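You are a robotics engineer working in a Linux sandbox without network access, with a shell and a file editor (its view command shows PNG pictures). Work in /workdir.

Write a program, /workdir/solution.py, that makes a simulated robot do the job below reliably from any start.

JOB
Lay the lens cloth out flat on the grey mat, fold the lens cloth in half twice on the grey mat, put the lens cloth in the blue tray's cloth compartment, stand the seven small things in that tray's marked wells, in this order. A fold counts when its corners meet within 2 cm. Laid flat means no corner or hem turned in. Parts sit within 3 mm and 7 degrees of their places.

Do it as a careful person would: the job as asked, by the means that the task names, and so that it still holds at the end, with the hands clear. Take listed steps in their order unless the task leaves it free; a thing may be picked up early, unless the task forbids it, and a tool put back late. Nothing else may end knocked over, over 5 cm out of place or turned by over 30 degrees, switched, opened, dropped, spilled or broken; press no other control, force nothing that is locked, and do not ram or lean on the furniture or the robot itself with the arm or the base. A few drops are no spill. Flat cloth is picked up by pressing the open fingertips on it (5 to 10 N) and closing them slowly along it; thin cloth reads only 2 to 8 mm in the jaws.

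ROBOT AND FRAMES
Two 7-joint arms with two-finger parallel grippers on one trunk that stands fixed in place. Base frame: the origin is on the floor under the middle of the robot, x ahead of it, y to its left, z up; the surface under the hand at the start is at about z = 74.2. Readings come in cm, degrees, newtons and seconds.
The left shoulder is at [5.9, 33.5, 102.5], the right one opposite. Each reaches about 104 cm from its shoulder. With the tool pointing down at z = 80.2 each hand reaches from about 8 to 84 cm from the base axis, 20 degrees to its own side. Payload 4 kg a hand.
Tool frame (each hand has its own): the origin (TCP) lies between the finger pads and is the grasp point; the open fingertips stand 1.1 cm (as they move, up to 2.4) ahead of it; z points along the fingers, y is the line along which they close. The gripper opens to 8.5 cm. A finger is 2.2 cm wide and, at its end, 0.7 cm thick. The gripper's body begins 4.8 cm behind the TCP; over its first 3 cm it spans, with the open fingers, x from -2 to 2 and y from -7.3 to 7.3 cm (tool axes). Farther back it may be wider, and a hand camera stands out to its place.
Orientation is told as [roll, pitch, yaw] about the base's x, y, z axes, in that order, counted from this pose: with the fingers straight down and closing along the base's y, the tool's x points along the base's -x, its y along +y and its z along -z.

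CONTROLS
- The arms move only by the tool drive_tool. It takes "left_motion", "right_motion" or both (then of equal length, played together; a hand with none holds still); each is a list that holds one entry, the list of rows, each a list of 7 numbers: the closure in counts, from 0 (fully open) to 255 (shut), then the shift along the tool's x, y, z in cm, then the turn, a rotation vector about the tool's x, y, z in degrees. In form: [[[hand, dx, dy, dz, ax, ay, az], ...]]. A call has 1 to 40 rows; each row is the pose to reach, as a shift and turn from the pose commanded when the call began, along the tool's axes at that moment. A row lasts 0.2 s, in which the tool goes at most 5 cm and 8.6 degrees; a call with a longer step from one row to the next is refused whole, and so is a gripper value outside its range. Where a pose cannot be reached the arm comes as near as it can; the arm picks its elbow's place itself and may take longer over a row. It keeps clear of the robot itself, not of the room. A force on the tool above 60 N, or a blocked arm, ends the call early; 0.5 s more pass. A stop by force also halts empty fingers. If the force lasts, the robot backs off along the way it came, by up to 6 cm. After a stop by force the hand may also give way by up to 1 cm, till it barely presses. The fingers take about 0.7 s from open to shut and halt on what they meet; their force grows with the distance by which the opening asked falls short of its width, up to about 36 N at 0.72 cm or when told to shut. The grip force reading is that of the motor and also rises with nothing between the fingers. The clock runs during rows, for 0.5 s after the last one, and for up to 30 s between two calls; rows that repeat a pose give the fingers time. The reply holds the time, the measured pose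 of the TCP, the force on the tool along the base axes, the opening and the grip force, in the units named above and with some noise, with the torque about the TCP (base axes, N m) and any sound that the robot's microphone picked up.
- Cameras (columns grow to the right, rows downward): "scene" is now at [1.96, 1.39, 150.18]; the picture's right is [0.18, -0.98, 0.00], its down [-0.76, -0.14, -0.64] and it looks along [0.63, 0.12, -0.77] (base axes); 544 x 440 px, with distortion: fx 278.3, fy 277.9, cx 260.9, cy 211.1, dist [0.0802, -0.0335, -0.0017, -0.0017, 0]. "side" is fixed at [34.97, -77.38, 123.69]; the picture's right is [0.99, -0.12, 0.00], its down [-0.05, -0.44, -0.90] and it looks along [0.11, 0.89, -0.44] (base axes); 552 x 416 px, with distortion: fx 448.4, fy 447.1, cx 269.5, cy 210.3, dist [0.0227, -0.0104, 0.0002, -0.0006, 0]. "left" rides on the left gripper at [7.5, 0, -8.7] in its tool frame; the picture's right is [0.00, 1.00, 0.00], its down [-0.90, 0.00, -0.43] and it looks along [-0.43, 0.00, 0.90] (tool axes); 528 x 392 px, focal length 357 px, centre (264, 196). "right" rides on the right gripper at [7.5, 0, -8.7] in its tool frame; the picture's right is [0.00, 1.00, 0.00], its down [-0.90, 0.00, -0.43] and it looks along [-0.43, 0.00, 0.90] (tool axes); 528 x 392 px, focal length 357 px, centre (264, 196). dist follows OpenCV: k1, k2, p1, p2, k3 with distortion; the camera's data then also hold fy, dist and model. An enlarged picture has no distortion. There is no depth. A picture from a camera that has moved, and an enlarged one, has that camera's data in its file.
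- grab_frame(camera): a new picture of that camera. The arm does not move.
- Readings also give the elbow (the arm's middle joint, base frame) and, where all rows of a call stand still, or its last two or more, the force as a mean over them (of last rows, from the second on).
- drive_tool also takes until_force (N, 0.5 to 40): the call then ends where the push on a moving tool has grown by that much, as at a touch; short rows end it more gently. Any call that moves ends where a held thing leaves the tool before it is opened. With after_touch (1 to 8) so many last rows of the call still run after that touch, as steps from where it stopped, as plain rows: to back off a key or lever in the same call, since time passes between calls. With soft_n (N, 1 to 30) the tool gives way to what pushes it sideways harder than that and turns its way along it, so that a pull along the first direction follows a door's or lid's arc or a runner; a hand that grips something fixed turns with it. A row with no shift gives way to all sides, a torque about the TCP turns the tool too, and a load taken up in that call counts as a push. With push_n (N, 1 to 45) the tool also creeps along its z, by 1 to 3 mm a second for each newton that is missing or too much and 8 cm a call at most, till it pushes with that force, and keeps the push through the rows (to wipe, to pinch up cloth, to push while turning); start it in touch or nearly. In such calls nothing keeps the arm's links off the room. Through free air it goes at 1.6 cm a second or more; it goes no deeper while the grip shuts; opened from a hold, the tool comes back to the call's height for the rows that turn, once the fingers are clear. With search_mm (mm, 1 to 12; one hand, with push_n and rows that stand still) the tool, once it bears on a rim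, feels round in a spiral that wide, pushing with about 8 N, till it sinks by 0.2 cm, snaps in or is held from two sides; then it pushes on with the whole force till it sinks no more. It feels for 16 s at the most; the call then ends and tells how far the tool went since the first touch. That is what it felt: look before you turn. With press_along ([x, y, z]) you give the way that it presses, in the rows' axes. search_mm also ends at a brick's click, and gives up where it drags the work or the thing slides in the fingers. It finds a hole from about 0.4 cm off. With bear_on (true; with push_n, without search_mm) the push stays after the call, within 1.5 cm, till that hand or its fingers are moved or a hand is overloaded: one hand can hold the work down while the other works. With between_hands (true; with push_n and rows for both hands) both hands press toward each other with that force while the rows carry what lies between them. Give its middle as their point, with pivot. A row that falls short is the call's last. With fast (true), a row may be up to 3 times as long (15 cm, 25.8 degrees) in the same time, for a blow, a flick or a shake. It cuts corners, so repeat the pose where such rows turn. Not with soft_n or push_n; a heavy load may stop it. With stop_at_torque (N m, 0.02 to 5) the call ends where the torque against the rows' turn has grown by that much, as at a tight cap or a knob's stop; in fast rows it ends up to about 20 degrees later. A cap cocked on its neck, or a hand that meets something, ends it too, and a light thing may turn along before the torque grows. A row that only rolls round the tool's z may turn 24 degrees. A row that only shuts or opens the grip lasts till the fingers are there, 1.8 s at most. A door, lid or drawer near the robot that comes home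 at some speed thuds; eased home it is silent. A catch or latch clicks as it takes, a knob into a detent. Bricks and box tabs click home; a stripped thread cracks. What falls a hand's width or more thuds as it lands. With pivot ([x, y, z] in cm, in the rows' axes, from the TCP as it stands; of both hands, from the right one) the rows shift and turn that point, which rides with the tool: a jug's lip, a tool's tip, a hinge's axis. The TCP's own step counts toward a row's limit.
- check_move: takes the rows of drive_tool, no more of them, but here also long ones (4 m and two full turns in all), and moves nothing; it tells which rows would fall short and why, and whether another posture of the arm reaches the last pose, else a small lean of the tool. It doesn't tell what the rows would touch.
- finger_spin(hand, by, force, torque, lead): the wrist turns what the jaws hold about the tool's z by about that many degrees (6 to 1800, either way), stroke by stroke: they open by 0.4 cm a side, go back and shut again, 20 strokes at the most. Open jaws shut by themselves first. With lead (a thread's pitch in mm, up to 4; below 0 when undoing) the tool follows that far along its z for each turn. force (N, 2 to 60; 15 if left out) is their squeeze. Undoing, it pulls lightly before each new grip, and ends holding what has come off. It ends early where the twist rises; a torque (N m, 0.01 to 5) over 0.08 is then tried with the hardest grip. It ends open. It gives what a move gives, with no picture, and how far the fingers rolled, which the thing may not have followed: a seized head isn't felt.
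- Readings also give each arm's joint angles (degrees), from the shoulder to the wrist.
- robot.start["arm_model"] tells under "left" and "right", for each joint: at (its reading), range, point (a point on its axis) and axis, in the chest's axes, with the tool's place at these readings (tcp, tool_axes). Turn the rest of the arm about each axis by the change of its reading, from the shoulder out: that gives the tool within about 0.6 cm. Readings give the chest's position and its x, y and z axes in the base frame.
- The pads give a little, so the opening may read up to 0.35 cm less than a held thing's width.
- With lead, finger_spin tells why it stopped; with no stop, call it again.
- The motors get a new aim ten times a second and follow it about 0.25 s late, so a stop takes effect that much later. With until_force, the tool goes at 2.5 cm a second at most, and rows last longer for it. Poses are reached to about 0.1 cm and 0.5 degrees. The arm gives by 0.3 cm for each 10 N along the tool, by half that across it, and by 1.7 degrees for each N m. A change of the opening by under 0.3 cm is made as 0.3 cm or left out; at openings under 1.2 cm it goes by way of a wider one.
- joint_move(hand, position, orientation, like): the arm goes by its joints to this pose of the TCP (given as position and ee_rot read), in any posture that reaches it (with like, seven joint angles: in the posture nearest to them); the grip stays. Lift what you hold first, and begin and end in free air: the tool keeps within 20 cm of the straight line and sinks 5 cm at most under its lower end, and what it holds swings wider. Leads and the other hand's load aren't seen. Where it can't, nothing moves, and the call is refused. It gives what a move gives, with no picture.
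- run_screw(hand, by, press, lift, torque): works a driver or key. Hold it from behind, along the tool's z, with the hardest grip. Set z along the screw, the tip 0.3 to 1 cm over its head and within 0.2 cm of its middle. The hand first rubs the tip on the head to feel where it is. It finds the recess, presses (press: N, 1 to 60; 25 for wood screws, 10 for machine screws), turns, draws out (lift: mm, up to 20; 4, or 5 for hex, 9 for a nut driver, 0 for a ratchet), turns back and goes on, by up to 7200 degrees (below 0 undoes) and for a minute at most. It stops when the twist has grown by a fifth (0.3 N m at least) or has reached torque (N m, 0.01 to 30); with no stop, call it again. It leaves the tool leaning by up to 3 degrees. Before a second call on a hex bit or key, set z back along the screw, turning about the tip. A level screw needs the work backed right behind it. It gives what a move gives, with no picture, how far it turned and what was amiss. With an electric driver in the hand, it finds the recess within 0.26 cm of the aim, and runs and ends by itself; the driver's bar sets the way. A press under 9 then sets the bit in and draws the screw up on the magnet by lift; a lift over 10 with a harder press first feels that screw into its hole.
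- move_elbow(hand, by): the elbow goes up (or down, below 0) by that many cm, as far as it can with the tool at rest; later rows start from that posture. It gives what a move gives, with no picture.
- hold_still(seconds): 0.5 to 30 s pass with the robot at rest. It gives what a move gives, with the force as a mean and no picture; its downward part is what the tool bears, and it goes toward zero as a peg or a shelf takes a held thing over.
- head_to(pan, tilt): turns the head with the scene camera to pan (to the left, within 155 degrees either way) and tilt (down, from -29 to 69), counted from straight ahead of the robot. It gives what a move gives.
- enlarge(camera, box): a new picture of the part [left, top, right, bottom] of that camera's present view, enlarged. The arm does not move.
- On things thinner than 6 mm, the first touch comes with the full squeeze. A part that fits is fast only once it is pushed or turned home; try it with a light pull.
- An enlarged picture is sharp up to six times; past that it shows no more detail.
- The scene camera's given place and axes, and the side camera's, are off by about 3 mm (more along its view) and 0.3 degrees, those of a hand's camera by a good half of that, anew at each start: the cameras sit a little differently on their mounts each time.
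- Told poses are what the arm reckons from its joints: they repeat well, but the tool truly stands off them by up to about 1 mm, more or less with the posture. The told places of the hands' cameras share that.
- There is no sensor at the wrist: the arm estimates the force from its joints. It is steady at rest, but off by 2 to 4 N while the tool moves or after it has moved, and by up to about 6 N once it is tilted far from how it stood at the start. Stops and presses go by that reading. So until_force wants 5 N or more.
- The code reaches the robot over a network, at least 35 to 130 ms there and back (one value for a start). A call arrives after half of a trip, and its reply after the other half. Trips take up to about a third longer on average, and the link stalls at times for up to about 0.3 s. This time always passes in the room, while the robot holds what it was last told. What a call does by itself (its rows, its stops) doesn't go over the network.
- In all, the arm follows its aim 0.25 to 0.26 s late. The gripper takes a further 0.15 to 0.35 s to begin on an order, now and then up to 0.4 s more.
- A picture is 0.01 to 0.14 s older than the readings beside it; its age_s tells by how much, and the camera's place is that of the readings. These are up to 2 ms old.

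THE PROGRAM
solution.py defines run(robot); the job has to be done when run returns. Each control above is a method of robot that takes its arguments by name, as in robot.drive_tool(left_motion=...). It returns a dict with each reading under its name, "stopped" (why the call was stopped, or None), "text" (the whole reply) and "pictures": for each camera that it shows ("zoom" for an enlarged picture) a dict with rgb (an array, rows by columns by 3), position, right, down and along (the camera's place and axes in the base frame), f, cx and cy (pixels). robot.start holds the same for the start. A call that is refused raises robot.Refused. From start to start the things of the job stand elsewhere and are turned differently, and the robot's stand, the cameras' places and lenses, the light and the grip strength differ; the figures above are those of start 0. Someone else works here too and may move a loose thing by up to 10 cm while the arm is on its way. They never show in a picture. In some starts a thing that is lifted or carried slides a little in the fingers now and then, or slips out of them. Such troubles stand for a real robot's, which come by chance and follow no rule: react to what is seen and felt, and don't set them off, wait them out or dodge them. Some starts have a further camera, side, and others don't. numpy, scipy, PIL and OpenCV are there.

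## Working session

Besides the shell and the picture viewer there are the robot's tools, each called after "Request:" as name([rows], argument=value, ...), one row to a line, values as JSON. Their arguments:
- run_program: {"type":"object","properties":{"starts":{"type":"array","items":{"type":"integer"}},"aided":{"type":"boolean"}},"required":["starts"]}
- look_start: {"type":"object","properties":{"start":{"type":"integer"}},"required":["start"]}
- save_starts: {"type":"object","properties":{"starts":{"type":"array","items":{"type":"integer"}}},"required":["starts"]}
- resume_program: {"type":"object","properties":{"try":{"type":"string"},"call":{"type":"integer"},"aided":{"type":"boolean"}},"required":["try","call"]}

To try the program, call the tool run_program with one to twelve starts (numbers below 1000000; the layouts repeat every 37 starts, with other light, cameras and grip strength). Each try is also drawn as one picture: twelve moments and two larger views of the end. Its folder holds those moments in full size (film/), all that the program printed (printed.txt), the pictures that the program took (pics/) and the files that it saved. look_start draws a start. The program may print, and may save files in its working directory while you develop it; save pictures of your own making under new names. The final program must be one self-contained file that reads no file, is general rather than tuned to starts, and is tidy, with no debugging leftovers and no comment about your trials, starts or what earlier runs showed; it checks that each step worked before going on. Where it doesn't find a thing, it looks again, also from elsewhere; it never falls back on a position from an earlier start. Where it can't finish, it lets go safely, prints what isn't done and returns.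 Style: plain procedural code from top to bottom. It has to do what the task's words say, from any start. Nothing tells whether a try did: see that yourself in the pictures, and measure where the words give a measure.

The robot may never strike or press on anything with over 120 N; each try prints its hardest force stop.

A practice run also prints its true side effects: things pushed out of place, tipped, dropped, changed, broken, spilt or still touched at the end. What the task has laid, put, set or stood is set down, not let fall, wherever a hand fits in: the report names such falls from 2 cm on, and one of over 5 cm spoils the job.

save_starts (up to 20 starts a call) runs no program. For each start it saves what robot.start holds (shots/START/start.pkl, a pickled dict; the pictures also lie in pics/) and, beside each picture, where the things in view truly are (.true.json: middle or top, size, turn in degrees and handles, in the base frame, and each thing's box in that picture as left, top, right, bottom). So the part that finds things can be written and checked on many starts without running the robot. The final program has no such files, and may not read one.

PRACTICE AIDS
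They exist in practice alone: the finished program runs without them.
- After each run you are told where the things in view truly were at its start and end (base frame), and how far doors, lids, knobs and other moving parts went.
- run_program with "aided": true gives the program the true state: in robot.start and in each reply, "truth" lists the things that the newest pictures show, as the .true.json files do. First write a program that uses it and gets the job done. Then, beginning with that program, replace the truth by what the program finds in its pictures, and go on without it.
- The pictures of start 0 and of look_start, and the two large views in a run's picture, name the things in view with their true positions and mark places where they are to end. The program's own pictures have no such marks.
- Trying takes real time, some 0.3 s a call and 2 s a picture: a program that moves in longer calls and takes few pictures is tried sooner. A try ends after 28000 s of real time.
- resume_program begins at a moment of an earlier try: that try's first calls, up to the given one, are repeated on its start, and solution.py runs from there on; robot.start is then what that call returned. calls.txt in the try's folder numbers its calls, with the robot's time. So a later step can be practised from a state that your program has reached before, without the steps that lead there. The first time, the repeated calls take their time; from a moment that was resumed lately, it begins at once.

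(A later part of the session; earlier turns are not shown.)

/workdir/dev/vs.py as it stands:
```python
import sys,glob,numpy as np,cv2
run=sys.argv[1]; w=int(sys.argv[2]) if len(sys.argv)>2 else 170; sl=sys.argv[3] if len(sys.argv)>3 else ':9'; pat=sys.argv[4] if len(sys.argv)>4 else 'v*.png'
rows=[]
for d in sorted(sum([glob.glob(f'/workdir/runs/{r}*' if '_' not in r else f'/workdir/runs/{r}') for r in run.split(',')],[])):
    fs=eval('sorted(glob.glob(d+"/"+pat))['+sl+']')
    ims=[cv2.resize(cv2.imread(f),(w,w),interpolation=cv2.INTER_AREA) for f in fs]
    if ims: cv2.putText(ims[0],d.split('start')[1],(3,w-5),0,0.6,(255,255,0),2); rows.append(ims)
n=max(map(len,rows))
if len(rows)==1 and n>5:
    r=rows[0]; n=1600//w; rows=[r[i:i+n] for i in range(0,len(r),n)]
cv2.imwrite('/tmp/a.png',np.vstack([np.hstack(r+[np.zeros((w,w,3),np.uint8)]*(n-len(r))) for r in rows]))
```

View /tmp/a.png

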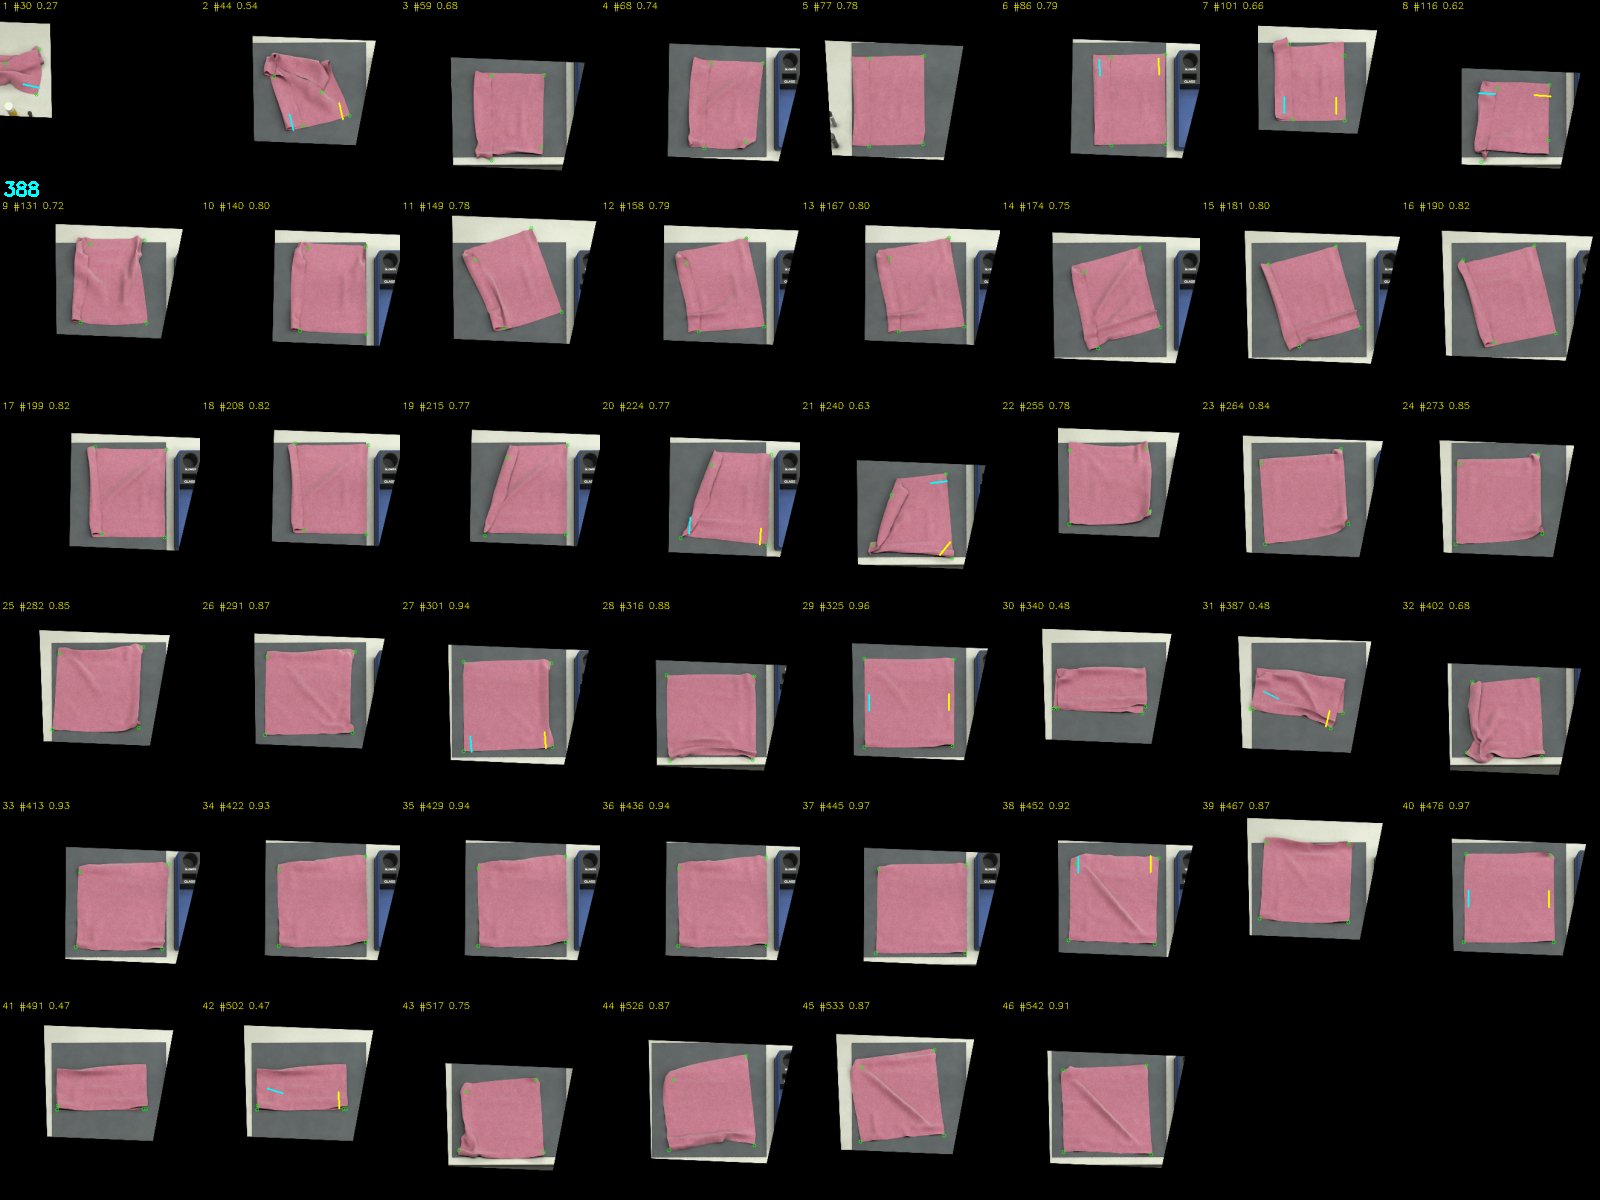

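```bash
cd /workdir; python3 dev/vs.py "071_start395" 200 :48; cp /tmp/a.png /tmp/b.png;  python3 dev/vs.py "071_start390" 200 :48
```

```text
(no output)
```

View /tmp/b.png

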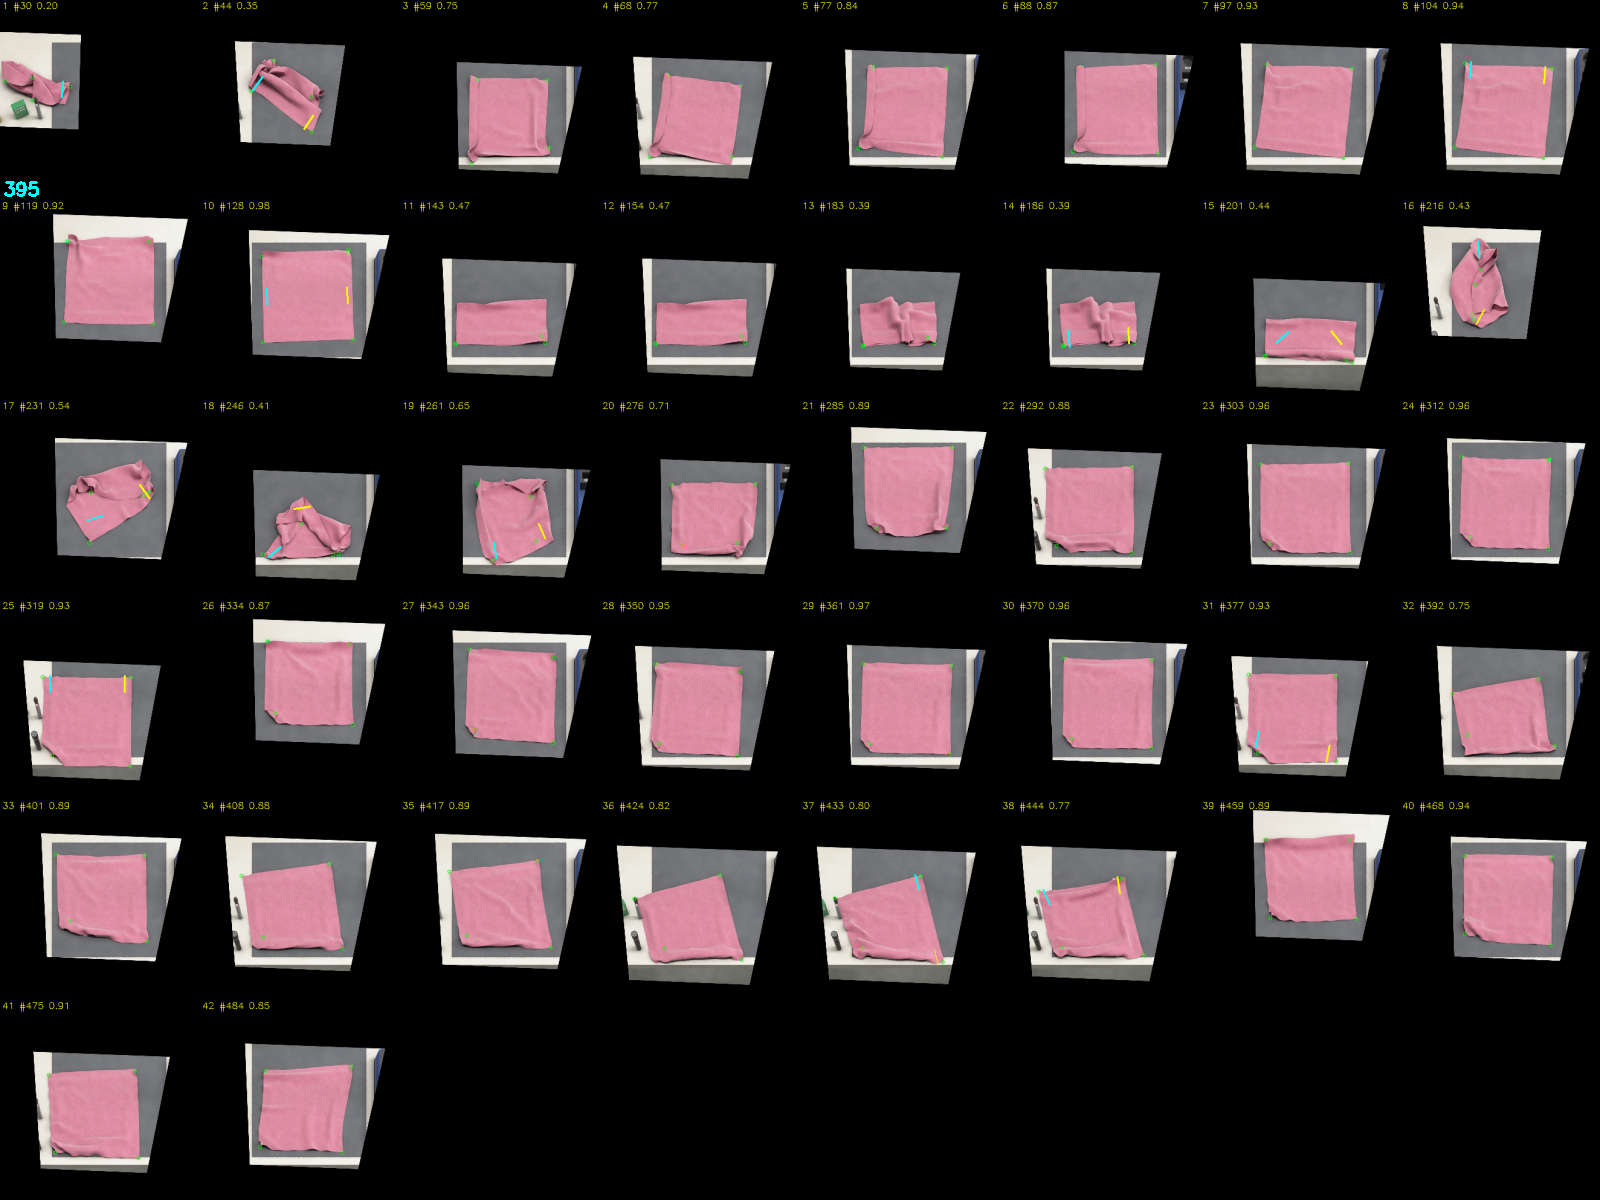

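View /tmp/a.png

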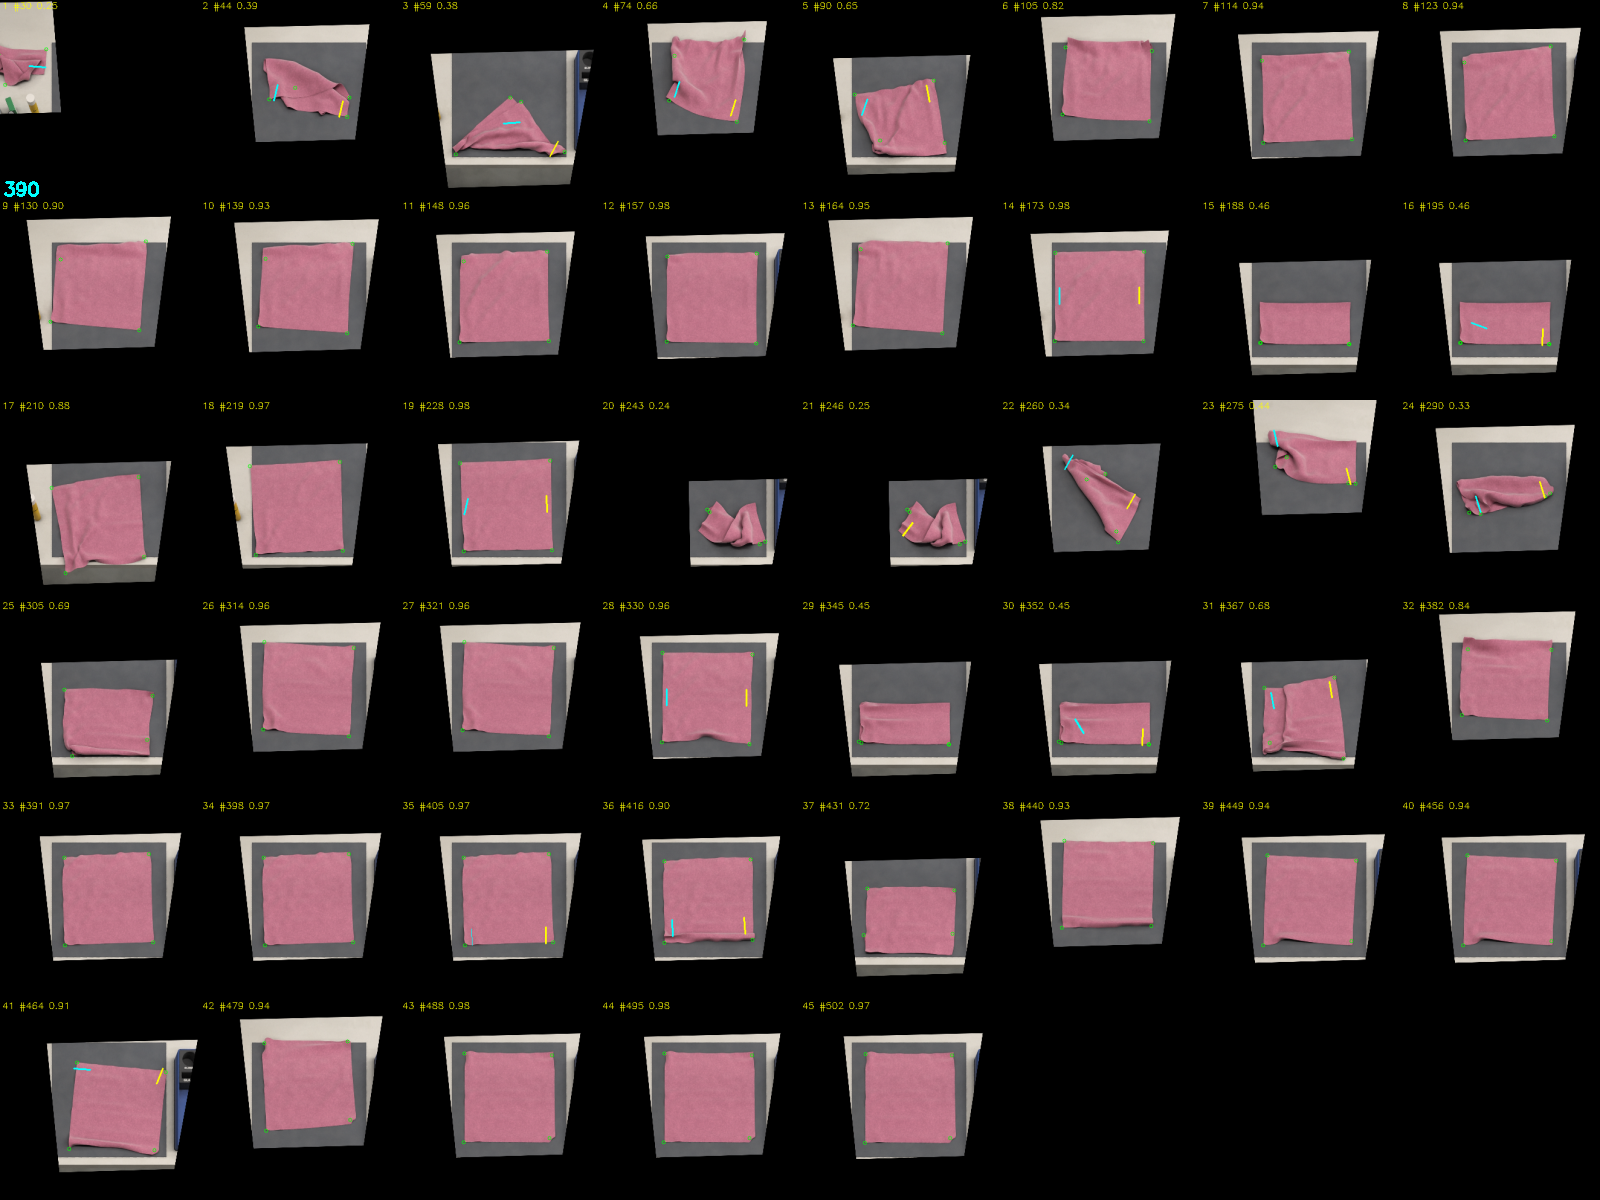

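```bash
cd /workdir; for s in 386 388 390 392; do echo "== $s"; awk '/FLAT/{p=1} p{print} /RESULT/{p=0}' runs/071_start$s/log.txt | grep -v " see " | grep -v "pinch" | sed -E 's/ t=[0-9]+ rt=[0-9]+//; s/ 3D.*//' | cut -c1-200; done | head -130
```

```text
== 386
#108 FLAT [ 13.7 -14.3] [[0.0,0.0,0.6],[-29.6,0.2,0.0],[-1.1,28.9,-0.1],[-29.3,29.9,0.2]] P 29.6 28.2 XY 41.9
#116   hung w [0.96, 0.21] [  0.3 -14.7] [[0.0,0.0,3.6],[-1.7,0.4,3.5],[-1.3,28.5,3.1],[-2.8,30.2,3.8]] P 1.7 2.3 XY 30.3
#123 FOLD1 [15.3 30.5] [ -3.4 -16.7] [[0.0,0.0,0.0],[-0.1,0.7,0.1],[-1.0,29.2,0.2],[-0.3,30.6,0.3]] P 0.7 1.6 XY 30.6
#127   corner l top [-3.6 13.9] tips [[0.2, -0.0], [-0.7, -1.4]] [ -3.4 -16.7] [[0.0,0.0,0.0],[-0.1,0.7,0.1],[-1.0,29.2,0.2],[-0.3,30.6,0.3]] P 0.7 1.6 XY 30.6
   stroke [-1.5 11.8] [-0.7 -1.4] z 74.22
#135   corner l NONE [ -3.4 -16.7] [[0.0,0.0,0.0],[-0.1,0.7,0.1],[-1.0,29.2,0.4],[-0.7,29.8,0.7]] P 0.7 0.7 XY 29.8
#135 RESULT False [ -3.4 -16.7] [[0.0,0.0,0.0],[-0.1,0.7,0.1],[-1.0,29.2,0.4],[-0.7,29.8,0.7]] P 0.7 0.7 XY 29.8
#171 FLAT [ 12.6 -14.3] [[0.0,0.0,0.7],[-29.6,0.2,0.0],[-0.3,29.8,0.0],[-29.7,29.8,0.2]] P 29.6 29.4 XY 42.1
#179   hung w [0.21, 0.24] [ -1.  -14.4] [[0.0,0.0,3.8],[-0.5,0.6,3.4],[-2.0,29.5,3.7],[-2.1,30.2,3.9]] P 0.8 0.7 XY 30.3
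#186 FOLD1 [15.4 30.4] [ -2.9 -16.2] [[0.0,0.0,0.0],[-0.6,0.7,0.0],[-0.6,29.9,0.2],[-0.4,30.4,0.3]] P 0.9 0.5 XY 30.4
#190   corner l top [-3.3 14.2] tips [[0.1, -0.0]] [ -2.9 -16.2] [[0.0,0.0,0.0],[-0.6,0.7,0.0],[-0.6,29.9,0.2],[-0.4,30.4,0.3]] P 0.9 0.5 XY 30.4
#194   corner r top [ -3.5 -15.4] tips [[0.1, 0.0], [0.7, -0.7]] [ -2.9 -16.2] [[0.0,0.0,0.0],[-0.6,0.7,0.0],[-0.6,29.9,0.2],[-0.4,30.4,0.3]] P 0.9 0.5 XY 30.4
   stroke [ -1.4 -13.3] [ 0.7 -0.7] z 74.22
#202   corner r top [ -2.8 -16. ] tips [[-0.0, 0.0]] [ -2.9 -16.2] [[0.0,0.0,0.0],[0.1,0.1,0.1],[-0.6,29.9,0.2],[-0.8,29.8,0.3]] P 0.1 0.2 XY 29.9
#206   corner l top [-3.4 13.7] tips [[0.0, 0.0]] [ -2.9 -16.2] [[0.0,0.0,0.0],[0.1,0.1,0.1],[-0.6,29.9,0.2],[-0.8,29.8,0.3]] P 0.1 0.2 XY 29.9
#209 SQUARED [15.1 30.2] [ -2.9 -16.2] [[0.0,0.0,0.0],[0.1,0.1,0.1],[-0.6,29.9,0.2],[-0.8,29.8,0.3]] P 0.1 0.2 XY 29.9
   hems right [0.36 0.51]
   hems right [1.14 1.02]
   shut r w 0.33 pitch 22 l w 0.57 pitch 18
#225   shut [ -3.  -13.1] [[0.0,0.0,0.0],[0.5,0.2,0.3],[-0.2,23.4,0.3],[0.0,23.4,0.3]] P 0.5 0.2 XY 23.4
#228   hung w [0.39, 0.33] [-2.2 -1.8] [[0.0,0.0,3.2],[0.8,-0.7,3.4],[0.3,2.6,3.6],[1.8,5.2,4.4]] P 1.1 3.0 XY 6.0
#235 FOLD2 [15.9 15.3] [-3.   7.3] [[0.0,0.0,0.2],[0.8,-0.4,0.0],[-0.5,0.2,0.8],[-0.2,-0.6,1.2]] P 0.9 0.9 XY 1.4
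#242   corner r top [-2.6  6.6] tips [[-0.6, 0.8]] [-3.   7.3] [[0.0,0.0,0.2],[0.8,-0.4,0.0],[-0.5,0.2,0.8],[-0.2,-0.6,1.2]] P 0.9 0.9 XY 1.4
      goal [-3.2  7.4] SPREAD 0.98
#242 ALIGNED mat True [-3.   7.3] [[0.0,0.0,0.2],[0.8,-0.4,0.0],[-0.5,0.2,0.8],[-0.2,-0.6,1.2]] P 0.9 0.9 XY 1.4
   settle right
   tray True [ 0.14 -0.11 -0.13] 0.4 T03
   scoop w 1.32
#259 TRAY [15.8 15.7] [-14.  -24.9] [[0.0,0.0,0.5],[0.8,0.1,0.2],[-0.1,-0.4,1.2],[-0.3,-1.8,0.9]] P 0.8 1.4 XY 2.2
#266   corner r top [-13.9 -26.7] tips [[0.1, 1.8]] [-14.  -24.9] [[0.0,0.0,0.5],[0.8,0.1,0.2],[-0.1,-0.4,1.2],[-0.3,-1.8,0.9]] P 0.8 1.4 XY 2.2
      goal [-13.8 -24.9] SPREAD 1.82
   stroke [-12.2 -28.5] [0.1 2. ] z 74.56
#274   corner r top [-13.6 -24.8] tips [[-0.1, 1.0]] [-13.8 -23.9] [[0.0,0.0,0.4],[0.6,-0.9,0.2],[-0.1,-0.1,0.9],[-0.3,-1.0,0.9]] P 1.1 0.9 XY 1.1
      goal [-13.8 -24.9] SPREAD 1.12
#274 ALIGNED tray True [-13.8 -23.9] [[0.0,0.0,0.4],[0.6,-0.9,0.2],[-0.1,-0.1,0.9],[-0.3,-1.0,0.9]] P 1.1 0.9 XY 1.1
#274 RESULT True [-13.8 -23.9] [[0.0,0.0,0.4],[0.6,-0.9,0.2],[-0.1,-0.1,0.9],[-0.3,-1.0,0.9]] P 1.1 0.9 XY 1.1
== 388
#325 FLAT [ 13.3 -15. ] [[0.0,0.0,0.0],[-28.8,0.5,1.1],[0.3,29.7,0.0],[-29.0,29.7,0.4]] P 28.8 29.3 XY 41.5
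#333   hung w [0.2, 0.2] [  1.3 -13.2] [[0.0,0.0,2.4],[-2.5,-1.6,4.3],[-3.2,28.6,3.9],[-3.0,27.3,4.0]] P 3.0 1.3 XY 30.2
#340 FOLD1 [15.1 31. ] [ -4.6 -11.1] [[0.0,0.0,0.1],[2.2,-0.9,1.1],[1.7,29.5,0.4],[1.8,28.0,0.5]] P 2.4 1.5 XY 30.4
#344   corner l top [-2.8 16.5] tips [[-0.0, 1.8]] [ -4.6 -11.1] [[0.0,0.0,0.1],[2.2,-0.9,1.1],[1.7,29.5,0.4],[1.8,28.0,0.5]] P 2.4 1.5 XY 30.4
   stroke [-0.7 14.4] [-0.   1.8] z 74.22
#352   corner l top [-2.8 18.1] tips [[-0.1, 0.3]] [ -4.6 -11.1] [[0.0,0.0,0.1],[1.2,0.4,0.4],[1.7,29.5,0.2],[1.7,29.5,0.4]] P 1.3 0.0 XY 29.5
#356   corner r top [ -0.1 -11.2] tips [[-4.2, 0.2]] [ -4.6 -11.1] [[0.0,0.0,0.1],[1.2,0.4,0.4],[1.7,29.5,0.2],[1.7,29.5,0.4]] P 1.3 0.0 XY 29.5
   stroke [ 2.  -9.1] [-4.2  0.2] z 74.22
#364   corner r top [ -4.1 -10.1] tips [[-2.0, 0.6], [-0.1, -0.9]] [ -4.6 -11.2] [[0.0,0.0,0.1],[-1.7,1.5,0.0],[1.6,29.7,0.1],[1.6,30.0,0.2]] P 2.3 0.3 XY 30.0
   stroke [-2. -8.] [-2.   0.6] z 74.22
#372   corner r top [ -4.4 -10. ] tips [[-2.9, 1.4], [0.0, -0.9]] [ -4.6 -11.2] [[0.0,0.0,0.1],[-2.9,2.3,0.0],[1.6,29.7,0.1],[1.5,30.2,0.2]] P 3.7 0.5 XY 30.2
   stroke [-2.3 -7.9] [-2.9  1.4] z 74.22
#380   corner r top [-7.  -8.2] tips [[-1.9, 0.7], [2.7, -2.8]] [ -4.6 -11.2] [[0.0,0.0,0.1],[-4.9,3.9,0.0],[1.6,29.7,0.1],[1.5,30.5,0.2]] P 6.3 0.8 XY 30.5
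#384   corner l top [-3.  18.9] tips [[-0.0, 0.3]] [ -4.6 -11.2] [[0.0,0.0,0.1],[-4.9,3.9,0.0],[1.6,29.7,0.1],[1.5,30.5,0.2]] P 6.3 0.8 XY 30.5
#384 RESULT False [ -4.6 -11.2] [[0.0,0.0,0.1],[-4.9,3.9,0.0],[1.6,29.7,0.1],[1.5,30.5,0.2]] P 6.3 0.8 XY 30.5
#476 FLAT [ 14.7 -14. ] [[0.0,0.0,0.2],[-28.8,-0.8,0.7],[0.4,28.1,0.0],[-28.8,28.9,0.0]] P 28.8 29.2 XY 41.1
#484   hung w [0.29, 0.2] [  0.2 -13.9] [[0.0,0.0,4.0],[-0.9,-1.0,3.7],[-0.5,28.1,4.7],[0.0,28.5,3.6]] P 1.3 0.6 XY 29.5
#491 FOLD1 [15.1 30. ] [ -3.1 -11.5] [[0.0,0.0,0.9],[-0.0,-0.7,1.6],[1.3,28.5,1.5],[-0.1,28.7,1.0]] P 0.7 1.4 XY 29.4
#495   corner l top [-2.8 16.5] tips [[-0.1, 0.2]] [ -3.1 -11.5] [[0.0,0.0,0.9],[-0.0,-0.7,1.6],[1.3,28.5,1.5],[-0.1,28.7,1.0]] P 0.7 1.4 XY 29.4
#499   corner r NONE [ -3.1 -11.5] [[0.0,0.0,0.9],[-0.0,-0.7,1.6],[1.3,28.5,1.5],[-0.1,28.7,1.0]] P 0.7 1.4 XY 29.4
#499 RESULT False [ -3.1 -11.5] [[0.0,0.0,0.9],[-0.0,-0.7,1.6],[1.3,28.5,1.5],[-0.1,28.7,1.0]] P 0.7 1.4 XY 29.4
== 390
#173 FLAT [ 15.9 -11.7] [[0.0,0.0,0.0],[-29.7,0.1,0.0],[-0.5,29.4,0.0],[-29.7,29.6,1.0]] P 29.7 29.2 XY 41.9
#181   hung w [0.28, 0.28] [  2.1 -11.8] [[0.0,0.0,3.5],[-0.2,0.2,3.7],[-1.7,29.3,4.2],[-2.7,29.4,3.8]] P 0.3 1.0 XY 29.5
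#188 FOLD1 [13.8 30. ] [-14.7 -13.5] [[0.0,0.0,0.0],[-0.1,0.2,0.0],[0.4,29.5,0.8],[0.4,29.3,1.7]] P 0.2 0.2 XY 29.5
#192   corner l NONE [-14.7 -13.5] [[0.0,0.0,0.0],[-0.1,0.2,0.0],[0.4,29.5,0.8],[0.4,29.3,1.7]] P 0.2 0.2 XY 29.5
#192 RESULT False [-14.7 -13.5] [[0.0,0.0,0.0],[-0.1,0.2,0.0],[0.4,29.5,0.8],[0.4,29.3,1.7]] P 0.2 0.2 XY 29.5
#228 FLAT [ 12.9 -13.8] [[0.0,0.0,0.6],[-29.6,-0.6,0.0],[-0.8,29.9,0.0],[-30.1,28.7,1.0]] P 29.6 29.3 XY 41.9
    #235 drive_tool stopped in row 7 (left hand): the held thing left the tool; the commanded pose is now the measured one
#236   hung w [0.0, 0.32] [  0.7 -19.1] [[0.0,0.0,4.6],[-1.1,-0.1,5.2],[-2.5,28.3,0.1],[-2.2,27.4,0.5]] P 1.1 0.9 XY 28.4
#243 RESULT False [-14.8 -16.9] [[0.0,0.0,0.0],[0.9,-1.8,0.0],[11.4,17.3,0.1],[10.7,16.5,0.8]] P 2.0 1.1 XY 21.8
#330 FLAT [ 14.9 -14.5] [[0.0,0.0,0.6],[-29.7,0.9,0.0],[0.5,29.8,0.0],[-29.1,29.9,0.7]] P 29.7 29.6 XY 41.8
#338   hung w [0.24, 0.32] [  1.6 -14.1] [[0.0,0.0,3.6],[-0.2,-0.1,3.9],[-2.0,29.2,4.4],[-2.3,29.3,3.8]] P 0.2 0.3 XY 29.5
#345 FOLD1 [13.9 30. ] [-14.9 -13.3] [[0.0,0.0,0.0],[0.1,-0.1,0.0],[0.9,29.7,1.1],[0.6,28.9,1.8]] P 0.1 0.9 XY 29.8
#349   corner l NONE [-14.9 -13.3] [[0.0,0.0,0.0],[0.1,-0.1,0.0],[0.9,29.7,1.1],[0.6,28.9,1.8]] P 0.1 0.9 XY 29.8
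#349 RESULT False [-14.9 -13.3] [[0.0,0.0,0.0],[0.1,-0.1,0.0],[0.9,29.7,1.1],[0.6,28.9,1.8]] P 0.1 0.9 XY 29.8
== 392
#122 FLAT [ 14.9 -15.3] [[0.0,0.0,0.0],[-29.4,-1.0,0.0],[-0.9,29.3,0.7],[-30.0,28.5,0.3]] P 29.4 29.1 XY 41.6
#130   hung w [0.32, 0.21] [  0.5 -16.4] [[0.0,0.0,3.7],[0.1,0.5,3.6],[0.6,28.5,2.9],[-0.5,29.8,3.9]] P 0.5 1.7 XY 29.8
#137 FOLD1 [15.3 30.1] [ -3.1 -12.5] [[0.0,0.0,0.6],[-0.2,0.3,0.5],[-0.9,28.9,0.0],[-0.2,29.8,0.2]] P 0.4 1.1 XY 29.8
#141   corner l top [-2.9 17. ] tips [[-0.1, 0.1], [-0.9, -0.7]] [ -3.1 -12.5] [[0.0,0.0,0.6],[-0.2,0.3,0.5],[-0.9,28.9,0.0],[-0.2,29.8,0.2]] P 0.4 1.1 XY 29.8
   stroke [-0.8 14.9] [-0.9 -0.7] z 74.22
#149   corner l top [-3.8 16.3] tips [[0.0, 0.1]] [ -3.1 -12.5] [[0.0,0.0,0.6],[-0.2,0.3,0.5],[-0.9,29.0,0.0],[-1.0,29.1,0.6]] P 0.4 0.1 XY 29.1
#153   corner r NONE [ -3.1 -12.5] [[0.0,0.0,0.6],[-0.2,0.3,0.5],[-0.9,29.0,0.0],[-1.0,29.1,0.6]] P 0.4 0.1 XY 29.1
#153 RESULT False [ -3.1 -12.5] [[0.0,0.0,0.6],[-0.2,0.3,0.5],[-0.9,29.0,0.0],[-1.0,29.1,0.6]] P 0.4 0.1 XY 29.1
#230 FLAT [ 15.1 -13.4] [[0.0,0.0,0.0],[-29.7,-0.2,0.0],[-0.2,29.0,1.1],[-29.6,29.4,0.4]] P 29.7 29.4 XY 41.7
#238   hung w [0.23, 0.21] [  0.9 -13.4] [[0.0,0.0,3.5],[0.1,-0.1,4.0],[1.0,28.7,3.6],[-0.6,29.2,3.7]] P 0.1 1.7 XY 29.3
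#245 FOLD1 [14.9 29.8] [ -3.3 -12.2] [[0.0,0.0,0.1],[0.1,-0.1,0.2],[-0.1,29.1,0.0],[0.1,29.2,1.7]] P 0.1 0.2 XY 29.3
#249   corner l top [-2.6 16.4] tips [[-0.6, 0.4]] [ -3.3 -12.2] [[0.0,0.0,0.1],[0.1,-0.1,0.2],[-0.1,29.1,0.0],[0.1,29.2,1.7]] P 0.1 0.2 XY 29.3
   stroke [-0.5 14.2] [-0.6  0.4] z 74.22
#257   corner l top [-3.  17.3] tips [[-0.2, -0.0]] [ -3.3 -12.2] [[0.0,0.0,0.1],[0.2,0.0,0.2],[-0.0,29.5,0.0],[-0.4,29.5,1.2]] P 0.2 0.4 XY 29.5
#261   corner r top [ -3.6 -12.1] tips [[0.0, -0.0]] [ -3.3 -12.2] [[0.0,0.0,0.1],[0.2,0.0,0.2],[-0.0,29.5,0.0],[-0.4,29.5,1.2]] P 0.2 0.4 XY 29.5
#264 SQUARED [15.1 29.9] [ -3.3 -12.2] [[0.0,0.0,0.1],[0.2,0.0,0.2],[-0.0,29.5,0.0],[-0.4,29.5,1.2]] P 0.2 0.4 XY 29.5
   hems left [0. 0.]
   hems left [0.99 0.96]
   shut l w 0.28 pitch 22 r w 0.28 pitch 18
#280   shut [-2.8 -9.2] [[0.0,0.0,0.1],[0.3,0.3,0.1],[-1.0,23.8,0.0],[-0.4,24.0,0.7]] P 0.4 0.6 XY 24.0
#283   hung w [0.28, 0.23] [-1.2  3.5] [[0.0,0.0,3.1],[0.2,0.1,4.2],[-2.2,0.3,2.9],[-2.7,1.9,3.8]] P 0.2 1.7 XY 3.4
#290 FOLD2 [16. 16.] [-1.2  7.7] [[0.0,0.0,0.0],[-0.6,-0.7,0.0],[-2.0,1.1,0.0],[-2.0,0.7,0.9]] P 0.9 0.4 XY 2.3
#297   corner r top [-2.9  8.4] tips [[-0.2, 0.7]] [-1.2  7.7] [[0.0,0.0,0.0],[-0.6,-0.7,0.0],[-2.0,1.1,0.0],[-2.0,0.7,0.9]] P 0.9 0.4 XY 2.3
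      goal [-2.1  8.9] SPREAD 1.05
#297 ALIGNED mat True [-1.2  7.7] [[0.0,0.0,0.0],[-0.6,-0.7,0.0],[-2.0,1.1,0.0],[-2.0,0.7,0.9]] P 0.9 0.4 XY 2.3
   settle right
   tray True [-0.31 -0.14  0.12] 0.39 T03
   scoop w 0.23
#314 TRAY [16.6 15.8] [-13.3 -24.1] [[0.0,0.0,0.3],[-0.2,0.1,0.2],[-1.2,-0.1,0.2],[-2.1,-2.4,1.4]] P 0.2 2.5 XY 3.2
#321   corner r top [-14.8 -26.3] tips [[0.4, 2.3], [-0.4, -0.1]] [-13.3 -24.1] [[0.0,0.0,0.3],[-0.2,0.1,0.2],[-1.2,-0.1,0.2],[-2.1,-2.4,1.4]] P 0.2 2.5 XY 3.2
      goal [-14.1 -25.2] SPREAD 2.54
   stroke [-13.1 -28. ] [0.9 1.2] z 74.56
#329   corner r top [-14.  -25.2] tips [[0.0, 2.0]] [-12.8 -23.6] [[0.0,0.0,0.2],[-0.7,-0.4,0.3],[-1.3,0.2,0.2],[-1.9,-1.6,1.4]] P 0.8 1.9 XY 2.5
      goal [-14.1 -25.2] SPREAD 2.0
   stroke [-13.6 -23.6] [-0.1 -2.4] z 74.37
#337   corner r top [-14.3 -29. ] tips [[0.4, 5.1]] [-13.  -24.2] [[0.0,0.0,0.3],[-0.5,0.1,0.2],[-1.0,0.2,0.2],[-1.8,-2.6,1.2]] P 0.5 2.9 XY 3.2
      goal [-14.1 -25.2] SPREAD 5.11
#337 ALIGNED tray False [-13.  -24.2] [[0.0,0.0,0.3],[-0.5,0.1,0.2],[-1.0,0.2,0.2],[-1.8,-2.6,1.2]] P 0.5 2.9 XY 3.2
#337 RESULT False [-13.  -24.2] [[0.0,0.0,0.3],[-0.5,0.1,0.2],[-1.0,0.2,0.2],[-1.8,-2.6,1.2]] P 0.5 2.9 XY 3.2
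#443 FLAT [ 12.4 -14. ] [[0.0,0.0,0.0],[-29.2,0.7,0.0],[0.3,28.9,1.3],[-28.4,29.1,0.0]] P 29.2 28.7 XY 40.8
#451   hung w [0.21, 0.21] [ -1.  -13.7] [[0.0,0.0,3.6],[-0.2,0.3,4.0],[1.7,28.4,3.8],[-0.7,29.0,4.3]] P 0.4 2.5 XY 29.0
#458 FOLD1 [15.1 29.9] [ -3.  -12.2] [[0.0,0.0,0.0],[-0.2,0.1,0.0],[-0.4,29.4,0.0],[0.2,28.8,0.8]] P 0.2 0.8 XY 29.4
#462   corner l top [-2.4 16.2] tips [[-0.8, 0.9]] [ -3.  -12.2] [[0.0,0.0,0.0],[-0.2,0.1,0.0],[-0.4,29.4,0.0],[0.2,28.8,0.8]] P 0.2 0.8 XY 29.4
   stroke [-0.2 14.1] [-0.8  0.9] z 74.22
#470   corner l top [-3.4 17.2] tips [[-0.1, 0.0]] [ -3.1 -12.3] [[0.0,0.0,0.2],[-0.3,0.8,0.0],[-0.2,29.7,0.0],[-0.5,29.7,0.0]] P 0.9 0.3 XY 29.7
#474   corner r top [ -3.7 -11.4] tips [[-0.1, 0.0], [0.4, -0.8]] [ -3.1 -12.3] [[0.0,0.0,0.2],[-0.3,0.8,0.0],[-0.2,29.7,0.0],[-0.5,29.7,0.0]] P 0.9 0.3 XY 29.7
   stroke [-1.6 -9.2] [ 0.4 -0.8] z 74.22
#482   corner r top [ -3.4 -11.9] tips [[-0.2, 0.0]] [ -3.1 -12.2] [[0.0,0.0,0.0],[-0.2,0.2,0.0],[-0.2,29.6,0.0],[-0.6,29.2,0.1]] P 0.3 0.6 XY 29.6
#486   corner l top [-3.3 16.7] tips [[0.2, 0.6], [-0.2, 0.1]] [ -3.1 -12.2] [[0.0,0.0,0.0],[-0.2,0.2,0.0],[-0.2,29.6,0.0],[-0.6,29.2,0.1]] P 0.3 0.6 XY 29.6
#489 late
```

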